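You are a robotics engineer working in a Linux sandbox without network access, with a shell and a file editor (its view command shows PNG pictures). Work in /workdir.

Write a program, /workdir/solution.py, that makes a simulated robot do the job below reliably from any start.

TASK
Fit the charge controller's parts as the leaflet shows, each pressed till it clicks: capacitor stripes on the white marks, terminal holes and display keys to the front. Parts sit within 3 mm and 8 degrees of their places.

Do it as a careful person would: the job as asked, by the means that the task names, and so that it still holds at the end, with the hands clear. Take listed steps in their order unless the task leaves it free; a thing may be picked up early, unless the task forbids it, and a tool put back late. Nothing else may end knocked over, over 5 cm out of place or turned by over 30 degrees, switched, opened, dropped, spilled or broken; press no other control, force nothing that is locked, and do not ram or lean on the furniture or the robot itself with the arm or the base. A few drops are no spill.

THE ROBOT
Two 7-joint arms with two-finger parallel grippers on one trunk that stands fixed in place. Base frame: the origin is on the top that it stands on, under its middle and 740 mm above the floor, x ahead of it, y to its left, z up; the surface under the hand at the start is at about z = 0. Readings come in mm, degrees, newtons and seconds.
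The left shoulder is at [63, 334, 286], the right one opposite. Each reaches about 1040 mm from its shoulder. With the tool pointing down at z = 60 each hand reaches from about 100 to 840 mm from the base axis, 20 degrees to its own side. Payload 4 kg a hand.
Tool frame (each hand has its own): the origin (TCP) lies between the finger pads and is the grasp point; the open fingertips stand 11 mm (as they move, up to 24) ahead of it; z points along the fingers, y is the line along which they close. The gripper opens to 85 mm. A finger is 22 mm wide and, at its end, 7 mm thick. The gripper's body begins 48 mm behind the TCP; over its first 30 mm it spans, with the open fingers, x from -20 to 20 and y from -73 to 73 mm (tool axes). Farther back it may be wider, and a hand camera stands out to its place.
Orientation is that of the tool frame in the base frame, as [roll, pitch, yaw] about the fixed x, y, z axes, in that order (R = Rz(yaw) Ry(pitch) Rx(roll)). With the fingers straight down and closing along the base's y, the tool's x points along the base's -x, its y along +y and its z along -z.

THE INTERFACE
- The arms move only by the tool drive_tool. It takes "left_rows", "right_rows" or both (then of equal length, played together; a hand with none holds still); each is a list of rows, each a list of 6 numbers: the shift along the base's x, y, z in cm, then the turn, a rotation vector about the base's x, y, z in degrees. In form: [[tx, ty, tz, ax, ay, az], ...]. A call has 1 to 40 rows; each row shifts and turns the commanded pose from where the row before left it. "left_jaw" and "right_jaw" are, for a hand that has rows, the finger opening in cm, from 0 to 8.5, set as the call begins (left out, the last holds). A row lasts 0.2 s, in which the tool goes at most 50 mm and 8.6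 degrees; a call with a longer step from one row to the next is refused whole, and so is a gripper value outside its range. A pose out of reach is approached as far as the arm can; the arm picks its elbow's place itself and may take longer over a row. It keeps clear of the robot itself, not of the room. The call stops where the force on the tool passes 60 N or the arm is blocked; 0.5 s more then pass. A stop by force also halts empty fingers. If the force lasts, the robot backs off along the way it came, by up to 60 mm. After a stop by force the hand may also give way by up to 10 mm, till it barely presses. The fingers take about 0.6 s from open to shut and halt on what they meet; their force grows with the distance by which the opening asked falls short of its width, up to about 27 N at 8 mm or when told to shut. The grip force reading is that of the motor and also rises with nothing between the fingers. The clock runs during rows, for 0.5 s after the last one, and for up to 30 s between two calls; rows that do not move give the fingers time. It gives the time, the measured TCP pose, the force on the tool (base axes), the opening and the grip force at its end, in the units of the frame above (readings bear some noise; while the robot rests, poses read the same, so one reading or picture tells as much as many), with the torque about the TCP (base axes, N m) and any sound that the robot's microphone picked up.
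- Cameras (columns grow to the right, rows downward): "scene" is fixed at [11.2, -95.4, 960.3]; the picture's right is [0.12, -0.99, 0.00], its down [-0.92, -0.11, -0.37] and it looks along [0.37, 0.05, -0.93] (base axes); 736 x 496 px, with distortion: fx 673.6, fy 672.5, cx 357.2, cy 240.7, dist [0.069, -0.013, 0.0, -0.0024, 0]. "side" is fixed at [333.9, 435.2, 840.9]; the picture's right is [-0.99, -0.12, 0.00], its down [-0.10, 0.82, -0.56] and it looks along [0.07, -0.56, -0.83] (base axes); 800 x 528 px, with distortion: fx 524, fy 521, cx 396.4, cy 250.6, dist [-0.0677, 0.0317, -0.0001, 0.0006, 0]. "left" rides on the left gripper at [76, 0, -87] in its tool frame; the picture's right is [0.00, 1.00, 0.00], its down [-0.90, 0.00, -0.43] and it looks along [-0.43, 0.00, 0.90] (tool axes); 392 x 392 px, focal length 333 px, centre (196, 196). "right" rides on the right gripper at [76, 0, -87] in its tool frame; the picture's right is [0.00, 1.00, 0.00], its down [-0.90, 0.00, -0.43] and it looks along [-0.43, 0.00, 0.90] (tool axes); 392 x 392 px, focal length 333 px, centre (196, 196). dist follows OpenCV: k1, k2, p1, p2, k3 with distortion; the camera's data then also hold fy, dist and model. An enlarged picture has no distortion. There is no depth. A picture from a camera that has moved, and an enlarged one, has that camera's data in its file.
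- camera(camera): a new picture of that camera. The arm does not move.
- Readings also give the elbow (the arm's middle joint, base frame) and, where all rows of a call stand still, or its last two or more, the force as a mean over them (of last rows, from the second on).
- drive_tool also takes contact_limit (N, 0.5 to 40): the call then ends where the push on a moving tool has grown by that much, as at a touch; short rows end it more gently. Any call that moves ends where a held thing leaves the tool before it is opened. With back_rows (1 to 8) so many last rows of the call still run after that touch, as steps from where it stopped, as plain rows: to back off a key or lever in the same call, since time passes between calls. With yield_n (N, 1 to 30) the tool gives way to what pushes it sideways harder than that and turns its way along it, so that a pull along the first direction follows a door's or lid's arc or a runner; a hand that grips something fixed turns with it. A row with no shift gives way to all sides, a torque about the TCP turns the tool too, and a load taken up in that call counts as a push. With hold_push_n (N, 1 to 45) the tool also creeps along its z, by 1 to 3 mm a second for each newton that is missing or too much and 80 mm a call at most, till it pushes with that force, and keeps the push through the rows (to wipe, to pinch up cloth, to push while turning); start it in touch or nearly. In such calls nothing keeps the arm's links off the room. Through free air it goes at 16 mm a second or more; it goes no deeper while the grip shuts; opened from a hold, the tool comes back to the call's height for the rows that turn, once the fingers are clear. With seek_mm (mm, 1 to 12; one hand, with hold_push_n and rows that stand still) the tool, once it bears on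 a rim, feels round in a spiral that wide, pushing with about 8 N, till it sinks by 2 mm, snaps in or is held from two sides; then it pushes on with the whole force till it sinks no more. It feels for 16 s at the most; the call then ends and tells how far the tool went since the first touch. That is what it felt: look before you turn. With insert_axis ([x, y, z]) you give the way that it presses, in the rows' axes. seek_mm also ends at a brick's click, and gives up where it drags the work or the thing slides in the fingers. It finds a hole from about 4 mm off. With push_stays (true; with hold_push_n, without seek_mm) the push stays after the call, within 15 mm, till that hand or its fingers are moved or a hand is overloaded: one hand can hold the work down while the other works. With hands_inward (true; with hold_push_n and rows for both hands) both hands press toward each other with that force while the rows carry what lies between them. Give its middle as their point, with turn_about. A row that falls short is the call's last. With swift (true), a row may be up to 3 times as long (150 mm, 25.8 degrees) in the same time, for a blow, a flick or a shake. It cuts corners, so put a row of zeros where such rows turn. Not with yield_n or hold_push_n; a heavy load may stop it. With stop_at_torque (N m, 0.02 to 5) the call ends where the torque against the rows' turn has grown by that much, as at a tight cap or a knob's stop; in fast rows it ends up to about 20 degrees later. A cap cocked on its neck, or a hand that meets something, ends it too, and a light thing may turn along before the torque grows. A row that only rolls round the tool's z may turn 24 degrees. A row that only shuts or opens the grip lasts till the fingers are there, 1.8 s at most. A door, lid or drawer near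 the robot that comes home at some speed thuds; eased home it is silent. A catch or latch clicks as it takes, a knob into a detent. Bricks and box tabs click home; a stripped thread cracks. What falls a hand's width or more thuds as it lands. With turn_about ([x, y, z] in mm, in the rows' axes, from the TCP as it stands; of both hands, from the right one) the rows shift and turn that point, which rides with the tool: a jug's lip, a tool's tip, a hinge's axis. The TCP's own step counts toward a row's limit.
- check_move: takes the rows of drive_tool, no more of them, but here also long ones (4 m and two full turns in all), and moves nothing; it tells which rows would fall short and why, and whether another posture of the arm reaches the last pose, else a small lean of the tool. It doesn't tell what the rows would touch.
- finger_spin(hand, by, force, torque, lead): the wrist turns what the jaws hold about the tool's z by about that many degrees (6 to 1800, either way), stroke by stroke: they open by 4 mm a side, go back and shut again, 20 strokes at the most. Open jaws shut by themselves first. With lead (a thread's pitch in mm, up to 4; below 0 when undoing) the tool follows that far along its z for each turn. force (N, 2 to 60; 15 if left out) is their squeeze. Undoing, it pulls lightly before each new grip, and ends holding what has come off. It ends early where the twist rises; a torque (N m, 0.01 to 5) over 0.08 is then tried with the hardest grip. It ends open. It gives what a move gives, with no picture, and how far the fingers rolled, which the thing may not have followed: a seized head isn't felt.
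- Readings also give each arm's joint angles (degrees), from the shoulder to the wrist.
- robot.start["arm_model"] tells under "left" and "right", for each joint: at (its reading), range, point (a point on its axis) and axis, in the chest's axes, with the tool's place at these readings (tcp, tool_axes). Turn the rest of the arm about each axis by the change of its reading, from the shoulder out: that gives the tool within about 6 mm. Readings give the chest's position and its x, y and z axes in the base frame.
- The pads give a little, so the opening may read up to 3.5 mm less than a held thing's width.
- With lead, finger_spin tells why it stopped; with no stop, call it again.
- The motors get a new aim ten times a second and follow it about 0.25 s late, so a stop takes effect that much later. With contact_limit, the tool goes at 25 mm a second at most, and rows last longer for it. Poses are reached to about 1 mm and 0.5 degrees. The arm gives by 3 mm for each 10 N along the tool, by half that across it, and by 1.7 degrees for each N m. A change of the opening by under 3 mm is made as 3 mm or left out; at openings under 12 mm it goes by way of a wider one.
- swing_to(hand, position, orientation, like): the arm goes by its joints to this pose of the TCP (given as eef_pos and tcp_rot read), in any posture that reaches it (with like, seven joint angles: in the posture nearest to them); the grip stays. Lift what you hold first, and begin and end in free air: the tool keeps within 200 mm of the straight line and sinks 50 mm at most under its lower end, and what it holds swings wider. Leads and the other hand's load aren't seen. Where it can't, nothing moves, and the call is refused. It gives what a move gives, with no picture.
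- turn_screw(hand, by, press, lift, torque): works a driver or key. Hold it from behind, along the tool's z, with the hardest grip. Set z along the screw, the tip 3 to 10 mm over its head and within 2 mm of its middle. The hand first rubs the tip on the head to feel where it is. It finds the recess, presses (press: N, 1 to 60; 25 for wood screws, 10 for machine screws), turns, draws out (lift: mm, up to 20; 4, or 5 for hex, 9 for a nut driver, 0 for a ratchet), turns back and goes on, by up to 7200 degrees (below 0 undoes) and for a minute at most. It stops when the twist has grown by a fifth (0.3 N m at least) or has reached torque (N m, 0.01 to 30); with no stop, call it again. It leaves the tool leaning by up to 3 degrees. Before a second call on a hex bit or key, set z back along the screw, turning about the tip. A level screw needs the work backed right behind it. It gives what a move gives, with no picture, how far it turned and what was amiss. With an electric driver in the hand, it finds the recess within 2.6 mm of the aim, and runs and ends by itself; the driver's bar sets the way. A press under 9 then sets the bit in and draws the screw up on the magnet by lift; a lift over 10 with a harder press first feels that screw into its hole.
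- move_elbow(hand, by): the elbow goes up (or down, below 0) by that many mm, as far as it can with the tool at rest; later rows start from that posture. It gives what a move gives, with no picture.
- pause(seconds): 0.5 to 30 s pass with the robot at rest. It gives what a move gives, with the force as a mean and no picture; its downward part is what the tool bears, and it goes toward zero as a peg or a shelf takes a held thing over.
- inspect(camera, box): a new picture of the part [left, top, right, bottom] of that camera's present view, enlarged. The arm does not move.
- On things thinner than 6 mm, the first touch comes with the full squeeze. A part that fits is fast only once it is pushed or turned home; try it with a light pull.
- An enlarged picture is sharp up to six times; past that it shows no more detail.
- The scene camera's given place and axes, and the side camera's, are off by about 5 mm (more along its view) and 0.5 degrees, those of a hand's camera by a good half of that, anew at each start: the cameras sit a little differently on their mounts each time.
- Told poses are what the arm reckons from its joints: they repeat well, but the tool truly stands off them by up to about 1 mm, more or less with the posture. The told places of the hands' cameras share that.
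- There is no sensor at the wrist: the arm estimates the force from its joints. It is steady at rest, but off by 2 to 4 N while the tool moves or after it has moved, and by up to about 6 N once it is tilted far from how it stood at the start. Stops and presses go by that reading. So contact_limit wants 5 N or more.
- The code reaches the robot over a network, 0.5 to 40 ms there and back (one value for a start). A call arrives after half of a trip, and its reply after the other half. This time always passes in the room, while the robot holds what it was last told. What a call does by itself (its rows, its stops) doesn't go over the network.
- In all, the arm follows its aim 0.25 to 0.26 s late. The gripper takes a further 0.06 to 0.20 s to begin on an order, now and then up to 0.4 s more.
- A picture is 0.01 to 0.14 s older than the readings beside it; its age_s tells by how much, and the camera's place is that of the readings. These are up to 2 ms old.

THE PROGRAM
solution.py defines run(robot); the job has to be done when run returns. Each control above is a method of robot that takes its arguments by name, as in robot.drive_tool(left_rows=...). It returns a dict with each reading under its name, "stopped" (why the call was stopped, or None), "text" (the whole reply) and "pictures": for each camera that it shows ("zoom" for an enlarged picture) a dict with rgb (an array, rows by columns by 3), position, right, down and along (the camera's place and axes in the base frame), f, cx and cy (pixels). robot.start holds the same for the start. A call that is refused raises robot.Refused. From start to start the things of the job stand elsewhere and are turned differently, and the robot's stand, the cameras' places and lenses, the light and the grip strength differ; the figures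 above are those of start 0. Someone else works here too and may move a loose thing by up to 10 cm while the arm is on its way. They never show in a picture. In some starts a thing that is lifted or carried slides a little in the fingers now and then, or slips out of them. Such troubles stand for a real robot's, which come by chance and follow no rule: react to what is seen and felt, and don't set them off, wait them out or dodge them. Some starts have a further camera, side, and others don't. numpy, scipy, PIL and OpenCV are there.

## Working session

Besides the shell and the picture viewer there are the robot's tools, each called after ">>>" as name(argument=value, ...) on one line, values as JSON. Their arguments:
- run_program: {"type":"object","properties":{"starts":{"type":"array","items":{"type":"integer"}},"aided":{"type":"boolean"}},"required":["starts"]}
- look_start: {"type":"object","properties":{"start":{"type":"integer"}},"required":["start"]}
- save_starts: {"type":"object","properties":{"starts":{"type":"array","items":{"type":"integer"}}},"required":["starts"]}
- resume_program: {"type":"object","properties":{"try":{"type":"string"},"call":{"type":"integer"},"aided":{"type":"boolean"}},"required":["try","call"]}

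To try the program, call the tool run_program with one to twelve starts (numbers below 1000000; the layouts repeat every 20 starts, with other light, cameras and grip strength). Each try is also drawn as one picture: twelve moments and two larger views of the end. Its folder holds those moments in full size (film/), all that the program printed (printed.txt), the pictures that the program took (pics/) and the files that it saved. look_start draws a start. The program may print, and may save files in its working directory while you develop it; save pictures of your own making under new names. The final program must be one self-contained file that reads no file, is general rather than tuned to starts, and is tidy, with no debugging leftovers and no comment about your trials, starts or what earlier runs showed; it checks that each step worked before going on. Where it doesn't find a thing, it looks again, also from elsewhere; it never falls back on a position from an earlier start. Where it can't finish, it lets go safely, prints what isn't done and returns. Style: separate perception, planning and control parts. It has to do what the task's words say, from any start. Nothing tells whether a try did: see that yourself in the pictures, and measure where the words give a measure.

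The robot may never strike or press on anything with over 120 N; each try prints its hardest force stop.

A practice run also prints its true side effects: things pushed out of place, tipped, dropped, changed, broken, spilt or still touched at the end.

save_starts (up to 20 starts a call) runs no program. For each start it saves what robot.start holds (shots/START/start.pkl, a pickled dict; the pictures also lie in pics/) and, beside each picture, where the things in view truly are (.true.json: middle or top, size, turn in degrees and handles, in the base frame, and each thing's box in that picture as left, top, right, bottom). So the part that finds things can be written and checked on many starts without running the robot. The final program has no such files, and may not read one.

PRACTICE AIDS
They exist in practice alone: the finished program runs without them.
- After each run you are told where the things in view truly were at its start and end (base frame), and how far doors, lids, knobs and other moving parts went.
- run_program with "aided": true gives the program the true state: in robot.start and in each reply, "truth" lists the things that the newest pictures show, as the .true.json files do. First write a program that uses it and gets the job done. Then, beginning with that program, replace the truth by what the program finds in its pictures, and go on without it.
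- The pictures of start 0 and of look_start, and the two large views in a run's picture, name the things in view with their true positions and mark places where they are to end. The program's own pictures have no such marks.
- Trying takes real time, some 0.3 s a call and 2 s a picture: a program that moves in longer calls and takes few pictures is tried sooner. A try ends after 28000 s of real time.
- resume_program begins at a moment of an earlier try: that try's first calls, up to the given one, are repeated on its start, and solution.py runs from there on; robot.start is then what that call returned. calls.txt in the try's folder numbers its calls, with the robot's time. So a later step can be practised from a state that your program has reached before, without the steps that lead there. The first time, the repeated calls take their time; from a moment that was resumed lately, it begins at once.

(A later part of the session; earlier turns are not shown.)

```bash
cd /workdir && cat src/40_plan.py src/42_grasp.py
```

```text
# ==========================================================================
# Planning
# ==========================================================================

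def tool_pose(position, angle, pitch=0.0):
    """Fingers down, the tool's x (the camera's side) towards `angle`; at a pitch of 25 the camera looks straight down."""
    return shift(*position) @ turn(z=angle) @ turn(x=180) @ turn(y=pitch)


def looking_at(point, distance, angle, pitch=0.0):
    """The tool's pose at which its camera has `point` in the middle of the picture."""
    camera = tool_pose((0, 0, 0), angle, pitch) @ CAMERA_MOUNT
    return tool_pose(np.asarray(point) - carry(camera, (0, 0, distance)), angle, pitch)


def path(start, end, step):
    """Poses along the straight way from one to the other."""
    way = offset(start, end)
    count = int(np.ceil(max(length(way[:3]) / step, length(way[3:]) / 8.0, 1)))
    return [start @ nudge(way * part / count) for part in range(1, count + 1)]


def raised(pose, height):
    """The pose, lifted to that height if it is lower."""
    return shift(z=max(height - pose[2, 3], 0.0)) @ pose


REST = {"left": tool_pose((300, 320, 220), 270), "right": tool_pose((300, -350, 220), 270)}
RAISED = {"left": tool_pose((412, 329, 660), 360, 40), "right": tool_pose((412, -329, 660), 360, 40)}
CALIBRATION_LOOKS = ((260, 270, 25), (210, 270, -5), (240, 360, 10), (210, 450, 0), (260, 450, 25))
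REVIEW_LOOK = (240, 270, 0)
TRAVEL_HEIGHT = 125.0
PITCHES = range(-30, 71, 5)

# Where on the bench each fixture is sought, at which headings, and the steps from there to further viewpoints.
REGIONS = {"board": ((330, -50, BOARD_HEIGHT), np.arange(-150, -29, 7.5)),
           "left tray": ((330, 190, TRAY_HEIGHT), np.arange(-180, 1, 7.5)),
           "right tray": ((330, -290, TRAY_HEIGHT), np.arange(-180, 1, 7.5))}
SEARCH_STEPS = ((0, 0, 0), (100, 0, 0), (-100, 0, 0), (0, 90, 0), (0, -90, 0))

# Where a part that meets a rim is tried next, across and along the line on which the fingers close, and how firmly.
FEELERS = ((0, 0, 10), (0, 0, 15), (0.8, 0, 10), (-0.8, 0, 10), (0, 0.6, 10), (0, -0.6, 10),
           (0, 0, 23), (1.6, 0, 10), (-1.6, 0, 10), (2.4, 0, 10), (-2.4, 0, 10))


def hunting_order(last):
    """Where to look for a lost part, at which headings of the hand, and how many sightings to follow up there."""
    places = sorted((np.array([x, y, 0.0]) for x in (190, 340, 500) for y in (210, -50, -310)),
                    key=lambda place: length(place - last))
    for middles, count in (([last], 3), (places, 2), ([last], 12), (places, 5)):
        for middle, angles in product(middles, ((270, 315), (405, 450))):
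            yield middle, angles, count


def side_of(place):
    return "left" if place[1] > -60 else "right"


def overview(point, arm, angles=(270, 315, 360, 405, 450)):
    """A pose from which an arm's camera looks down on the point and a good way round it."""
    poses = [looking_at(point, 340, angle, pitch) for pitch in (20, 5) for angle in angles]
    return min(poses, key=lambda pose: arm.posture(pose)[0] + 0.3 * lean(pose))


def squeezed(kind, held):
    """A part's pose in the tool's frame once the pads have centred it and laid it flat."""
    middle, line = kind.middle(held), held[1, :3]
    if kind.round and abs(line[2]) < 0.72:
        face = unit(line * (1, 1, 0))
    else:
        face = np.sign(line) * (np.abs(line) == np.abs(line).max())
    swing = np.cross(held[:3, :3] @ unit(face), (0, 1, 0))
    return shift(*middle * (1, 0, 1)) @ turn(*unit(swing) * np.degrees(np.arcsin(length(swing)))) @ shift(*-middle) @ held


class Relief:
    """How high the things on the bench stand, with a margin round each. One part may be left out."""

    def __init__(self, bench, but=None):
        cells = np.zeros(MAP_SIZE[::-1], np.float32)
        hulls = [carry(pose, hull) for shape, pose in bench.things(but) for hull in shape.hulls]
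        for hull in sorted(hulls, key=lambda points: points[:, 2].max()):
            outline = cv2.convexHull(np.round((hull[:, :2] - MAP_CORNER) * 16).astype(np.int32))
            cv2.fillConvexPoly(cells, outline, max(float(hull[:, 2].max()), 0.0), shift=4)
        strange = cv2.resize(bench.ground.heights(bench.things()), tuple(MAP_SIZE), interpolation=cv2.INTER_NEAREST)
        self.cells = np.maximum(cv2.dilate(cells, disc(1)), strange)

    def heights(self, points):
        x, y = np.clip(np.round(points[..., :2] - MAP_CORNER).astype(int), 0, MAP_SIZE - 1).T
        return self.cells[y, x].T

    def clearance(self, points):
        return float((points[:, 2] - self.heights(points)).min())

    def admits(self, tool, width, opening):
        """Whether the hand touches nothing at that pose, while its fingers go between these two openings."""
        return self.clearance(carry(tool, hand_points(round(width), round(opening)))) > 0.3

    def clearings(self, middle):
        """Places on open table round a point; those that are near and have most room about them are first."""
        room = cv2.distanceTransform((self.cells <= 0).astype(np.uint8), cv2.DIST_L2, 5)
        places = lattice((-215, 150), (-300, 330), (0, 0), 36)[::2] + middle * (1, 1, 0)
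        x, y = np.clip(np.round(places[:, :2] - MAP_CORNER).astype(int), 0, MAP_SIZE - 1).T
        order = np.argsort(0.05 * length(places - middle) - np.minimum(room[y, x], 75))
        return places[order[room[y, x][order] > 33]]


@lru_cache(maxsize=None)
def hand_points(width, opening):
    """Points that fill the hand, in the tool's frame, while its fingers go between these two openings."""
    tip, inner, outer = fingertip(width), width / 2, opening / 2
    finger = np.concatenate([lattice((-11, 11), (inner, outer + 7), (tip - 37, tip), 3),
                             lattice((-8, 8), (outer + 7, outer + 14), (tip - 37, tip - 9), 4),
                             lattice((-20, 20), (inner, outer + 36), (-60, tip - 40), 8)])
    return np.concatenate([finger, finger * (1, -1, 1), lattice((-40, 40), (-48, 48), (-140, -78), 16),
                           lattice((-20, 20), (-48, 48), (-78, -48), 12), lattice((40, 105), (-24, 24), (-125, -75), 10),
                           lattice((-46, 46), (-46, 46), (-350, -140), 23)])


def viewpoints(point, relief, arm, count):
    """Poses from which an arm's camera sees a point: from above first, then aslant from different sides."""
    options = []
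    for angle, pitch in product(range(0, 360, 45), (25, 10, -10, 55)):
        tool = looking_at(point, 180, angle, pitch)
        sight = (tool @ CAMERA_MOUNT)[:3, 2]
        tool = shift(*sight * min((TRAVEL_HEIGHT - tool[2, 3]) / sight[2], 0.0)) @ tool
        strain, angles = arm.posture(tool)
        if strain < 30 and relief.admits(tool, 85, 85):
            options.append((tool, sight, strain, angles))
    chosen = []

    def merit(option):
        _, sight, strain, angles = option
        if not chosen:
            return -2 * length(sight + UP) - 0.03 * strain
        apart = min(length(sight - other[1]) for other in chosen)
        return apart - 0.01 * strain - 0.0005 * np.abs(angles - chosen[-1][3]).max()

    while options and len(chosen) < count:
        chosen.append(options.pop(int(np.argmax([merit(option) for option in options]))))
    return [option[0] for option in chosen]


@dataclass
class Grasp:
    """A way to hold a part.

    tool: its pose in the part's frame as the fingers close. held: the part's
    pose in the tool's frame once they have. width: of the part between the
    pads. extent: of all of it along that line. true: the squeeze hardly turns
    it. firm: it also bears a press.
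    """
    tool: np.ndarray
    held: np.ndarray
    width: float
    extent: float
    true: bool
    firm: bool
    cost: float


def closing_lines(kind, pose):
    """The directions in a part's frame, level enough as it lies, along which fingers can grip it; with their costs."""
    if not kind.round:
        lines = [(np.eye(3)[0], 0.0)] if kind is DISPLAY else [(np.eye(3)[0], 6.0), (np.eye(3)[1], 0.0)]
    elif abs(pose[2, 2]) > 0.98:
        lines = [(turn(z=angle)[:3, 1], abs(angle) / 45) for angle in range(-75, 91, 15)]
    else:
        lines = [(unit(np.cross(pose[2, :3], UP)), 0.0)]
    return [(line, cost) for line, cost in lines + [(UP, 30.0)] if abs(pose[2, :3] @ line) < 0.72]


def flanks(kind, held):
    """What the pads meet of a part at that pose in the tool's frame.

    Gives the places (x, z) on a 1 mm grid, and for each pad how far the part
    stands out there and whether it is flat to the pad.
    """
    corners = carry(held, kind.shape.corners)
    x, z = np.meshgrid(*(np.arange(corners[:, axis].min() + 0.4, corners[:, axis].max(), 1.0) for axis in (0, 2)))
    places, scene, sides = np.c_[x.ravel(), z.ravel()], Scene([(kind.shape, held)]), []
    for side in (1, -1):
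        eyes = np.insert(places, 1, 100 * side, axis=1)
        distance, _, normals = scene.cast(eyes, np.tile((0.0, -side, 0.0), (len(eyes), 1)))
        sides.append((100 - distance, normals[:, 1] * side > 0.96))
    hit = np.isfinite(sides[0][0])
    return places[hit], np.array([out[hit] for out, _ in sides]), np.array([flat[hit] for _, flat in sides])


def grasps(kind, pose):
    """The ways to take a part as it lies, the best first. What stands round it is not considered."""
    middle, upright = kind.middle(pose), lean(pose) < 4
    lowest = pose[2, 3] + kind.tips if upright else carry(pose, kind.shape.corners)[:, 2].min() + 1.2
    alongs, heights = np.reshape(np.meshgrid(span(18, 1.5), lowest - middle[2] + np.array([0, 2, 4, 7, 10, 14])), (2, -1))
    found = []
    for (line, price), sense in product(closing_lines(kind, pose), (1, -1)):
        way = pose[:3, :3] @ line * sense
        frame = tool_pose(middle, np.degrees(np.arctan2(way[0], -way[1])))
        lying = inverse(frame) @ pose
        level = squeezed(kind, lying)
        places, outs, flats = flanks(kind, level)
        extent = 2 * np.abs(carry(lying, kind.shape.corners)[:, 1]).max()
        for pitch in PITCHES:
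            axes = turn(y=pitch)[:3, :3][::2, ::2]
            ends = np.c_[alongs, -heights - 11 * abs(axes[0, 1])]
            across, ahead = np.moveaxis((places - ends[:, None]) @ axes, -1, 0)
            under = (np.abs(across) < 11.5) & (ahead < 0.5)
            outermost = np.where(under[:, None], outs, -99.0).max(axis=2)
            touch = flats & (outs > outermost[..., None] - 0.6) & ((np.abs(across) < 10.5) & (ahead < -0.5))[:, None]
            areas = touch.sum(axis=2)
            for index in np.flatnonzero((areas.min(axis=1) >= 8) & (np.abs(np.diff(outermost)[:, 0]) < 1.5)):
                area, width = areas[index].min(), outermost[index].sum()
                centres = touch[index] @ places / areas[index, :, None]
                if length(centres[0] - centres[1]) < 3:
                    tool = shift(ends[index, 0], 0, ends[index, 1]) @ turn(y=pitch) @ shift(z=-fingertip(width))
                    margin = np.abs(across[index] @ touch[index, 0] / areas[index, 0])
                    cost = (price + (pitch / 12) ** 2 + 150 / area + heights[index] - heights[0] +
                            (centres[0, 0] / 2) ** 2 + (margin / 4) ** 2 + (alongs[index] / 10) ** 2 + (way[2] * 10) ** 2)
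                    true = abs(way[2]) < 0.15
                    found.append(Grasp(inverse(lying) @ tool, inverse(tool) @ level, width, extent,
                                       true, true and area >= 20, cost))
    return sorted(found, key=lambda grasp: grasp.cost)


def grounded(kind, pose):
    """The pose in which a part, turned like that, stands on the table at the origin."""
    level = shift(*-kind.middle(pose)) @ pose
    return shift(z=-carry(level, kind.shape.corners)[:, 2].min()) @ level


def toppled(kind, pose):
    """How a part comes to rest when it is let go like that."""
    for step in np.geomspace(3, 0.1, 150):
        corners = (kind.shape.corners - kind.shape.centre) @ pose[:3, :3].T
        pose = turn(*unit(np.cross(corners[corners[:, 2].argmin()], UP)) * step) @ pose
    return grounded(kind, pose)


def attitudes(kind, pose):
    """The ways to let a part go, as it lies or tipped, each with how it comes to rest. The gentlest are first."""
    lines = [unit(pose[:3, :3] @ line * (1, 1, 0)) for line, _ in closing_lines(kind, pose)[::3 if kind.round else 1]]
    tipped = [turn(*line * angle) @ pose for line in lines for angle in (90, -90, 75, -75, 60, -60)]
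    pairs = [(grounded(kind, each), toppled(kind, each)) for each in (toppled(kind, pose), pose, *tipped)]
    return sorted(pairs, key=lambda pair: round(carry(pair[0] - pair[1], kind.shape.centre)[2]))


@dataclass
class Plan:
    """An arm, its grasp, how far it opens for it, and the pose to which it brings the part."""
    side: str
    grasp: Grasp
    opening: float
    goal: np.ndarray
    cost: float


def is_foreign(arm, place):
    """Whether a place lies well on the other arm's side."""
    return (place[1] + 60) * np.sign(arm.shoulder[1]) < -110


def before(tool):
    """The pose from which the hand looks at what it is going to take."""
    return raised(tool @ shift(z=-75), TRAVEL_HEIGHT)


def is_steep(tool):
    """Whether the fingers point down enough, and close nearly level, for work on the bench."""
    pitch = np.degrees(np.arctan2(tool[2, 0], -tool[2, 2]))
    return abs(tool[2, 1]) < 0.2 and PITCHES[0] - 3 < pitch < PITCHES[-1] + 3


def spares_table(tool, width):
    """Whether the hand can work at that pose over bare table."""
    return is_steep(tool) and carry(tool, hand_points(round(width), round(width + 5)))[:, 2].min() > 0.3


def assorted(ways, serves):
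    """Of the grasps that serve, the first for each direction of the hand."""
    chosen = {}
    for way in ways:
        direction = tuple(np.round(way.tool[:3, :3], 1).flat)
        if direction not in chosen and serves(way):
            chosen[direction] = way
    return list(chosen.values())


class Planner:
    """Finds the moves for one part, among the other things as they stand."""

    EASY, HARD = 12.0, 60.0

    def __init__(self, bench, part, arms):
        self.bench, self.part, self.kind, self.arms = bench, part, part.kind, arms
        self.relief, self.strains, self.limit = Relief(bench, part), {}, self.HARD

    def strain(self, side, tool):
        """How hard it is for an arm to come to that pose from above; remembered for poses that are alike."""
        key = side, *np.round(tool[:3, :3], 1).flat, *np.round(tool[:3, 3] / 25)
        if key not in self.strains:
            arm = self.arms[side]
            strain = arm.posture(before(tool), raised(tool, TRAVEL_HEIGHT), tool)[0]
            self.strains[key] = strain + 25 * is_foreign(arm, tool[:3, 3])
        return self.strains[key] if self.strains[key] < self.limit else np.inf

    def takers(self, pose, grasp):
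        """The arms that can take the part at a pose with that grasp."""
        tool = pose @ grasp.tool
        room = self.relief.admits(tool, grasp.width, grasp.extent + 5)
        return {side for side in self.arms if room and self.strain(side, tool) < np.inf}

    def deliveries(self, grasp, goals):
        """The arms and goals to which a grasp can bring the part, with their costs."""
        for goal in goals:
            tool = goal @ inverse(grasp.held)
            if is_steep(tool) and self.relief.admits(tool, grasp.width, grasp.width + 5):
                for side in self.arms:
                    cost = self.strain(side, tool) + ((180 - lean(tool)) / 20) ** 2
                    if cost < self.limit:
                        yield side, goal, cost

    def move(self, pose, ways, goals):
        """The easiest plan that takes the part at a pose in one of these ways to one of the goals, or None."""
        best = None
        for grasp in ways:
            if best and grasp.cost > best.cost - 2:
                break
            tool = pose @ grasp.tool
            gap = next((gap for gap in (12, 5) if self.relief.admits(tool, grasp.width, grasp.extent + gap)), None)
            for side, goal, cost in self.deliveries(grasp, goals if gap else ()):
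                cost += grasp.cost + 12 / gap + self.strain(side, tool)
                if cost < (best.cost if best else np.inf):
                    best = Plan(side, grasp, grasp.extent + gap, goal, cost)
        return best

    @cached_property
    def spots(self):
        """For each place on open table, the poses there in all headings."""
        return [[shift(*place) @ turn(z=angle) for angle in range(0, 360, 15)]
                for place in self.relief.clearings(self.bench.board.pose[:3, 3])]

    def lay_down(self, ways, release, suits):
        """A plan that lets the part go in that attitude, at the best place that has a suitable spot; or None."""
        pose = self.part.pose
        ways = assorted(ways, lambda way: spares_table(release @ inverse(way.held), way.width) and self.takers(pose, way))
        plans = (self.move(pose, ways, [spot @ release for spot in spots if suits(spot)]) for spots in self.spots if ways)
        return next(filter(None, plans), None)

    def leads_on(self, rest, homes):
        """A test of spots: whether the part, resting there even a little askew, can be taken to one of `homes`."""
        onward = assorted(grasps(self.kind, rest), lambda way: way.true and any(self.deliveries(way, homes)))
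        onward = [(way, {side for side, _, _ in self.deliveries(way, homes)}) for way in onward]
        return lambda spot: any(all(sides & self.takers(spot @ turn(z=error) @ rest, way) for error in (-6, 6))
                                for way, sides in onward)

    def prepare(self, ways, homes):
        """A plan that lays the part down so that the next move can take it to one of `homes`, or None."""
        plans = (self.lay_down(ways, release, self.leads_on(rest, homes))
                 for release, rest in attitudes(self.kind, self.part.pose) if lean(rest) < 105)
        return next(filter(None, plans), None)

    def turn_over(self, ways):
        """A plan that lays the part down elsewhere, as nearly upright as it will lie, or None."""
        pose = self.part.pose
        plans = (self.lay_down(ways, release, lambda spot: length((spot - pose)[:3, 3]) > 50)
                 for release, _ in sorted(attitudes(self.kind, pose), key=lambda pair: lean(pair[1]) // 40))
        return next(filter(None, plans), None)

    def next_move(self):
        """The next move on the part's way to its seat, or None; and the site in which it ends, or None.

        A part that lies badly goes by way of a slot, or is first laid down
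        elsewhere. Two easy moves are better than a hard one.
        """
        part = self.part
        seats, slots = part.seat.turns(self.kind.period), self.bench.vacancies(self.kind)
        ways = [way for way in grasps(self.kind, part.pose)
                if all(length(offset(way.held, miss) / (2, 2, 2, 12, 12, 12)) > 1 for miss in part.misses)]
        routes = (([way for way in ways if way.firm], seats),
                  ([way for way in ways if way.true and not part.site], slots),
                  ([way for way in ways if way.true], seats))
        for self.limit in (self.HARD,) if part.site else (self.EASY, self.HARD):
            for choice, sites in routes:
                plan = self.move(part.pose, choice, [site.pose for site in sites])
                if plan:
                    return plan, min(sites, key=lambda site: length(offset(site.pose, plan.goal)))
            plan = self.prepare(ways, [site.pose for site in seats + slots])
            if plan:
                return plan, None
        return self.turn_over(ways), None

    def riddance(self, side, tool, held, width):
        """A pose in which an arm can lay down the part that it holds so: on open table, or else where it is."""
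        grasp, pose = Grasp(inverse(held), held, width, width, False, False, 0.0), tool @ held
        for (release, _), spots in product(attitudes(self.kind, pose), self.spots[:12]):
            options = [option for option in self.deliveries(grasp, spots @ release) if option[0] == side]
            _, goal, cost = min(options, key=lambda option: option[2], default=(side, None, np.inf))
            if cost < 2 * self.EASY:
                return goal
        return shift(z=-self.relief.clearance(carry(pose, self.kind.shape.corners))) @ pose

    def press(self):
        """The side and the tool's pose for pressing on the part's top with shut fingers, or None."""
        top = carry(self.part.pose, (0, 0, self.kind.size[2] + fingertip(0)))
        tools = [tool_pose(top, heading(self.part.pose) + angle) for angle in range(0, 360, 45)]
        options = [(side, tool) for side in self.arms for tool in tools
                   if self.relief.admits(shift(z=-2) @ tool, 0, 0) and self.strain(side, tool) < np.inf]
        return min(options, key=lambda option: self.strain(*option), default=None)
```

```bash
cd /workdir && cat src/50_arm.py src/41_kin.py dbg.py sm.py
```

```text
# ==========================================================================
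# Control
# ==========================================================================

class Setback(Exception):
    """A step didn't work."""


class Lost(Exception):
    """A part can't be fitted."""


class Arm:
    """One arm with its gripper and its camera.

    The tool's told position is steadily a little off the one that its
    camera's place implies. All poses here are those of the camera.
    """

    def __init__(self, robot, side):
        self.robot, self.side, self.reply = robot, side, robot.start
        self.lens = robot.start["pictures"][side]
        self.kinematics = Kinematics(robot.start["arm_model"][side], np.array(robot.start["chest position"]))
        self.correction, self.clicked = np.eye(4), False
        self.load, self.held, self.width = None, np.eye(4), 0.0
        self.pose = self.aim = View(self.lens).tool
        self.bias = self.pose[:3, 3] - self.reading("eef_pos")

    def reading(self, name):
        return np.array(self.reply[f"{self.side}_{name}"], float)

    @property
    def opening(self):
        return float(self.reading("opening"))

    def fingers(self):
        return gripper_shape(self.opening), self.pose

    def height_over(self, site):
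        """How far the load stands over a site."""
        return (self.pose @ self.held)[2, 3] - site.pose[2, 3]

    def take(self, reply):
        """Notes what a move reports. Tells whether it ran to its end."""
        self.reply = reply
        self.pose = shift(*self.reading("eef_pos") + self.bias)
        self.pose[:3, :3] = Rotation.from_euler("xyz", self.reading("tcp_rot"), degrees=True).as_matrix()
        self.clicked |= any(sound in str(reply.get("heard")) for sound in ("snap", "click"))
        if self.load and self.opening < 0.4 * self.width:
            self.load.lose(self.pose[:3, 3] * (1, 1, 0))
            self.load, self.aim = None, self.pose
            raise Setback("it slipped out of the fingers")
        return not reply["stopped"]

    def drive(self, rows, jaw=None, **options):
        options[f"{self.side}_rows"] = [[float(value) for value in row] for row in rows]
        if jaw is not None:
            options[f"{self.side}_jaw"] = float(np.clip(jaw, 0, 85)) / 10
        return self.take(self.robot.drive_tool(**options))

    def move(self, *targets, jaw=None, step=40.0, rest=2, **options):
        """Goes straight through the targets. Tells whether it got to the last one."""
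        poses = [self.aim]
        for target in targets:
            poses += path(poses[-1], target, step)
        rows = [np.r_[(b[:3, 3] - a[:3, 3]) / 10, rotation_vector(b @ inverse(a))] for a, b in zip(poses, poses[1:])]
        rows += [np.zeros(6)] * rest
        ended = all(self.drive(rows[first:first + 40], jaw, **options) for first in range(0, len(rows), 40))
        return self.arrive(targets[-1], ended)

    def arrive(self, target, ended):
        miss = offset(self.pose, target)
        there = ended and length(miss[:3]) < 3.0 and length(miss[3:]) < 1.5
        self.aim = target if there else self.pose
        return there

    def swing(self, target, angles):
        """Goes by the joints to a pose, in the posture nearest to these angles. Tells whether the arm would."""
        turns = Rotation.from_matrix(target[:3, :3]).as_euler("xyz", degrees=True)
        try:
            reply = self.robot.swing_to(hand=self.side, position=(target[:3, 3] - self.bias).tolist(),
                                        orientation=turns.tolist(), like=angles.tolist())
        except self.robot.Refused:
            note("REFUSED", self.reading("joint angles"), angles)
            return False
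        self.arrive(target, self.take(reply))
        if reply["stopped"]:
            raise Setback("the arm was stopped on its way")
        return True

    def travel(self, target, *later):
        """Goes up, and across to over the target, in a posture that also suits the poses that come later."""
        above = raised(target, TRAVEL_HEIGHT)
        _, goal = self.kinematics.posture(above, *later)
        if goal is None:
            raise Setback("out of reach")
        if self.aim[2, 3] < TRAVEL_HEIGHT - 3:
            self.move(raised(self.aim, TRAVEL_HEIGHT), rest=1)
            if self.pose[2, 3] < TRAVEL_HEIGHT - 15:
                raise Setback("the arm was stopped on its way up")
        for _ in range(10):
            now = self.reading("joint angles")
            stages = self.kinematics.stages(now, goal)
            if stages == 1 and self.swing(above, goal):
                return
            if not any(self.swing(*point) for point in self.kinematics.waypoints(now, goal, 1 / max(stages, 2))):
                self.move(shift(*unit(above[:3, 3] + 100 * UP - self.aim[:3, 3]) * 60) @ self.aim)
        raise Setback("no way there")

    def push(self, force):
        """Presses straight down with that force."""
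        self.drive([np.zeros(6)] * 4, hold_push_n=force, insert_axis=[0, 0, -1])
        self.aim = self.pose

    def set_jaw(self, opening):
        self.drive([np.zeros(6)] * 3, opening)

    def release(self):
        """Lets go of the load and draws back."""
        self.load = None
        self.set_jaw(self.opening + 5)
        self.move(shift(z=25) @ self.aim, step=10, rest=0)

    def peer(self, tool, *zoom):
        """Takes a picture from a pose, with empty fingers well apart."""
        self.travel(tool)
        if not self.load and self.opening < 80:
            self.set_jaw(85)
        return self.look(*zoom)

    def look(self, point=None, radius=None):
        """A picture of the hand's camera; with a point, enlarged to the ball of that radius round it."""
        if point is None:
            reply = self.robot.camera(camera=self.side)
        else:
            size, focal = self.lens["rgb"].shape[0], self.lens["f"]
            local = carry(inverse(self.pose @ CAMERA_MOUNT @ self.correction), point)
            half = int(np.clip(radius * focal / local[2], size / 12 + 1, size / 2))
            middle = np.clip(local[:2] / local[2] * focal + (self.lens["cx"], self.lens["cy"]), half, size - half)
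            left, top = (int(value) - half for value in middle)
            reply = self.robot.inspect(camera=self.side, box=[left, top, left + 2 * half, top + 2 * half])
        picture, = reply["pictures"].values()
        view = View(picture, self.correction)
        self.bias += 0.25 * (view.tool[:3, 3] - self.reading("eef_pos") - self.bias)
        self.pose = view.tool
        return view

def bends(matrix):
    """The two sets of turns about z, y and z that make up a rotation."""
    bend = np.degrees(np.arccos(np.clip(matrix[2, 2], -1, 1)))
    first = np.degrees(np.arctan2(matrix[1, 2], matrix[0, 2]))
    last = heading(inverse(turn(z=first) @ turn(y=bend)) @ matrix)
    return np.array([first, bend, last]), wrapped(np.array([first + 180, -bend, last + 180]))


class Kinematics:
    """An arm's joints: where they put the tool, and which posture suits a pose of the tool."""

    MARGINS = np.array([30, 15, 30, 2.5, 30, 10, 20])
    SIDEWAYS = 100.0

    def __init__(self, model, chest):
        self.angles, self.ranges = np.array(model["at"]), np.array(model["range"])
        self.points, self.axes = np.array(model["point"]) + chest, np.array(model["axis"])
        self.tool = shift(*np.array(model["tcp"]) + chest)
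        self.tool[:3, :3] = np.array(model["tool_axes"]).T
        links = self.links(np.zeros(7))
        joints = [carry(links[i], self.points[i]) for i in (1, 3, 5)] + [self.pose(np.zeros(7))[:3, 3]]
        self.shoulder, (self.upper, self.fore, self.hand) = joints[0], length(np.diff(joints, axis=0))
        self.senses = np.array([np.sign((link[:3, :3] @ axis).sum()) for link, axis in zip(links, self.axes)])

    def links(self, angles):
        links = [np.eye(4)]
        for point, axis, change in zip(self.points, self.axes, angles - self.angles):
            links.append(links[-1] @ shift(*point) @ turn(*axis * change) @ shift(*-point))
        return links

    def pose(self, angles):
        return self.links(angles)[7] @ self.tool

    def outboard(self, points):
        """How far the points stand out beside the room that the robot takes itself."""
        return max(np.abs(np.asarray(points)[..., 1]).max() - abs(self.shoulder[1]) - self.SIDEWAYS, 0.0)

    def is_cramped(self, elbow, wrist, camera):
        """Whether the arm would come too near the trunk, or reach too far across it."""
        ahead, out = (np.array([elbow, wrist, camera])[:, :2] * (1, np.sign(self.shoulder[1]))).T
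        return out[0] < 15 or out[1] < -240 or (ahead[1] < 140 and out[1] < 200) or (ahead[2] < 130 and out[2] < 200)

    def solve(self, tool, swivel):
        """The strain and the joint angles for a tool pose, the elbow turned by `swivel` from its highest place."""
        wrist = carry(tool, (0, 0, -self.hand))
        reach, way = length(wrist - self.shoulder), unit(wrist - self.shoulder)
        along = (reach ** 2 + self.upper ** 2 - self.fore ** 2) / (2 * reach)
        if reach > self.upper + self.fore - 8 or along >= self.upper:
            return np.inf, None
        hinge = turn(*way * swivel)[:3, :3] @ unit(np.cross(UP, way))
        upper = (way * along + np.cross(way, hinge) * np.sqrt(self.upper ** 2 - along ** 2)) / self.upper
        elbow = self.shoulder + upper * self.upper
        camera = carry(tool, CAMERA_MOUNT[:3, 3] * 0.5)
        if self.is_cramped(elbow, wrist, camera):
            return np.inf, None
        frame = np.eye(4)
        frame[:3, :3] = np.c_[np.cross(hinge, upper), hinge, upper]
        fold = np.degrees(np.arccos(np.clip(upper @ unit(wrist - elbow), -1, 1)))
        first = min(bends(frame), key=lambda a: abs(a[0]) + abs(a[2]))
        last = min(bends(inverse(frame @ turn(y=fold)) @ tool @ turn(z=180)), key=lambda a: abs(a[0]))
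        angles = np.r_[first, fold, last] * self.senses
        if (np.abs(angles - self.ranges.mean(axis=1)) > np.ptp(self.ranges, axis=1) / 2 - self.MARGINS).any():
            return np.inf, None
        strain = (swivel / 25) ** 2 + ((angles[[2, 4, 6]] / (90, 90, 120)) ** 2).sum()
        return strain + (self.outboard([elbow, wrist, camera]) / 10) ** 2, angles

    def posture(self, *tools):
        """The least strain with which the arm takes all these poses, and its joint angles for the first."""
        best = np.inf, None
        for swivel in sorted(span(45, 15), key=abs):
            if (swivel / 25) ** 2 < best[0] and self.solve(tools[-1], swivel)[0] < best[0]:
                strains, angles = zip(*(self.solve(tool, swivel) for tool in tools))
                if max(strains) < best[0]:
                    best = max(strains), angles[0]
        return best

    def stages(self, start, end):
        """In how many stages the joints must go from one posture to the other to keep the tool near the straight line."""
        places = np.array([self.pose(start + (end - start) * share)[:3, 3] for share in np.linspace(0, 1, 9)])
        gone = (places - places[0])[:, :2]
        along = np.clip(gone @ gone[-1] / max(gone[-1] @ gone[-1], 1.0), 0, 1)
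        aside = length(gone - np.outer(along, gone[-1])).max()
        dip = min(places[0, 2], places[-1, 2]) - places[:, 2].min()
        return int(np.sqrt(max(aside / 35, dip / 15))) + 1

    def waypoints(self, start, end, share):
        """Poses with their joint angles, that share of the way: on the straight line, and where the joints lead."""
        angles = start + (end - start) * share
        swung = raised(self.pose(angles), TRAVEL_HEIGHT + 15)
        place = (self.pose(start) * (1 - share) + self.pose(end) * share)[:3, 3]
        straight = raised(shift(*place - swung[:3, 3]) @ swung, TRAVEL_HEIGHT + 15)
        _, posture = self.posture(straight)
        if posture is not None and np.abs(posture - angles).max() < 60:
            yield straight, posture
        yield swung, angles



import pickle, sys
np.set_printoptions(precision=2,suppress=True,linewidth=200)
LOG=open('log.txt','w'); CALLS=[0]; NOTES=[]
HELD=[None]; LAST=[None]
def note(*a):
    if a[0] in('REF','CUR'): HELD[0]=a[1]; a=a[:1]
    s=' '.join(f'{x:.2f}' if isinstance(x,float) else str(x) for x in a); LOG.write(s+'\n'); LOG.flush(); NOTES.append(s)
    if s.startswith(('REFUSED')): print(CALLS[0],[n for n in NOTES if n.startswith('=====')][-1:],s)
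class Spy:
    def __init__(s,robot): s.r=robot; s.start=robot.start; s.Refused=robot.Refused
    def __getattr__(s,name):
        f=getattr(s.r,name)
        def g(**o):
            r=f(**o); CALLS[0]+=1; LAST[0]=r.get('truth')
            if name in('drive_tool','swing_to'):
                h=o.get('hand') or ('left' if 'left_rows' in o else 'right')
                ex={k:v for k,v in r.items() if not k.startswith(('left','right','chest','stopped')) and k not in('text','pictures','truth','clock','arm_model')}
                opt={k:v for k,v in o.items() if 'rows' not in k and k!='insert_axis'} if name=='drive_tool' else f"SWING to {np.round(o['position'],1)} like {np.round(o['like'])} got {np.round(r[h+'_joint angles'])} E{r[h+'_elbow']}"
                ex={k:v for k,v in ex.items() if 'so far' not in k}
                if any('leant' in k for k in ex): print(CALLS[0],ex)
                LOG.write(f"   #{CALLS[0]} {r['clock']} {h[0]} {r[h+'_eef_pos']} {r[h+'_tcp_rot']} F{r[h+'_force']} op {r[h+'_opening']}/{r[h+'_gripper_force']} E{r[h+'_elbow'][1]} {opt or ''} {(r['stopped'] or '')[:110]} {ex or ''}\n")
            elif r.get('pictures'):
                p=dict(list(r['pictures'].values())[0]); p['rgb']=cv2.imencode('.png',np.asarray(p['rgb'],np.uint8))[1].tobytes()
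                arm=JOB[0].arms.get(o.get('camera')) if JOB else None
                m=dict(picture=p,camera=o.get('camera'),correction=arm.correction if arm else np.eye(4),opening=arm.opening if arm else 0,state=state() if JOB else None,truth=r.get('truth'),held=HELD[0])
                pickle.dump(m,open(f'v{CALLS[0]:03d}.pkl','wb'))
                LOG.write(f"   #{CALLS[0]} {name} {o.get('camera')}"+(f" aim-cam {offset(View(list(r["pictures"].values())[0]).tool,arm.pose)} bias {arm.bias}" if arm else '')+'\n')
            LOG.flush()
            return r
        return g
JOB=[]
def state():
    j=JOB[0]; b=j.bench
    return dict(order=1,board=b.board.pose,trays=[t.pose for t in b.trays],parts=[(p.site and ([b.board,*b.trays].index(p.site.fixture),p.site.place),p.loose,p.clicked) for p in b.parts],bare=np.packbits(b.ground.bare),load={s:a.load and b.parts.index(a.load) for s,a in j.arms.items()},arms={s:(a.correction,a.bias.copy(),a.pose) for s,a in j.arms.items()})
_init=Job.__init__
def init(self,robot): _init(self,robot); JOB[:]=[self]
Job.__init__=init
_run=run
def run(robot):
    _run(Spy(robot))
    print('clicked',sum(p.fitted for p in JOB[0].bench.parts),'rim',sum(n.startswith('rim') for n in NOTES),'calls',CALLS[0])
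import sys,re
for run in sys.argv[1:]:
    print('##',run); cur=None; n=0
    for l in open(run+'/log.txt'):
        l=l.strip()
        m=re.match(r'#(\d+)',l)
        if m: n=m.group(1); continue
        w=l.split()
        if not w: continue
        v=[float(x) for x in re.findall(r'-?\d+\.\d*',l)]
        if w[0]=='=====':
            if cur: print(cur)
            cur=f'{n:>3} {w[1][:5]:5}'; continue
        if cur is None: continue
        if w[0]=='above': cur+=f' ab{v[-1]:.2f}'+(f'({v[0]:.0f},{v[1]:.0f})' if max(abs(v[0]),abs(v[1]))>2.5 else '')
        elif w[0]=='at': cur+=f' at{v[-1]:.2f}'
        elif w[0]=='hand': cur+=f' H{n}({v[0]:.1f},{v[1]:.1f},{v[2]:.1f}|{v[3]:.0f},{v[4]:.0f}){v[-1]:.2f}' if max(map(abs,v[:6]))>.7 else ''
        elif w[0]=='touch': cur+=f' T({v[0]:.1f},{v[1]:.1f},{v[2]:.1f})'
        elif w[0] in('rim','seek'): cur+=f' {w[0][0]}{v[0]:.1f}'
        elif w[0]=='push': cur+=f' {w[1]}:{v[0]:.1f}'+('!' if w[-1]=='True' else '')
        elif w[0]=='seated': cur+=f' S{v[2]:.1f}/{v[-1]:.2f}'
        elif w[0]=='TROUBLE': cur+=' '+l[:40]
    print(cur)
```

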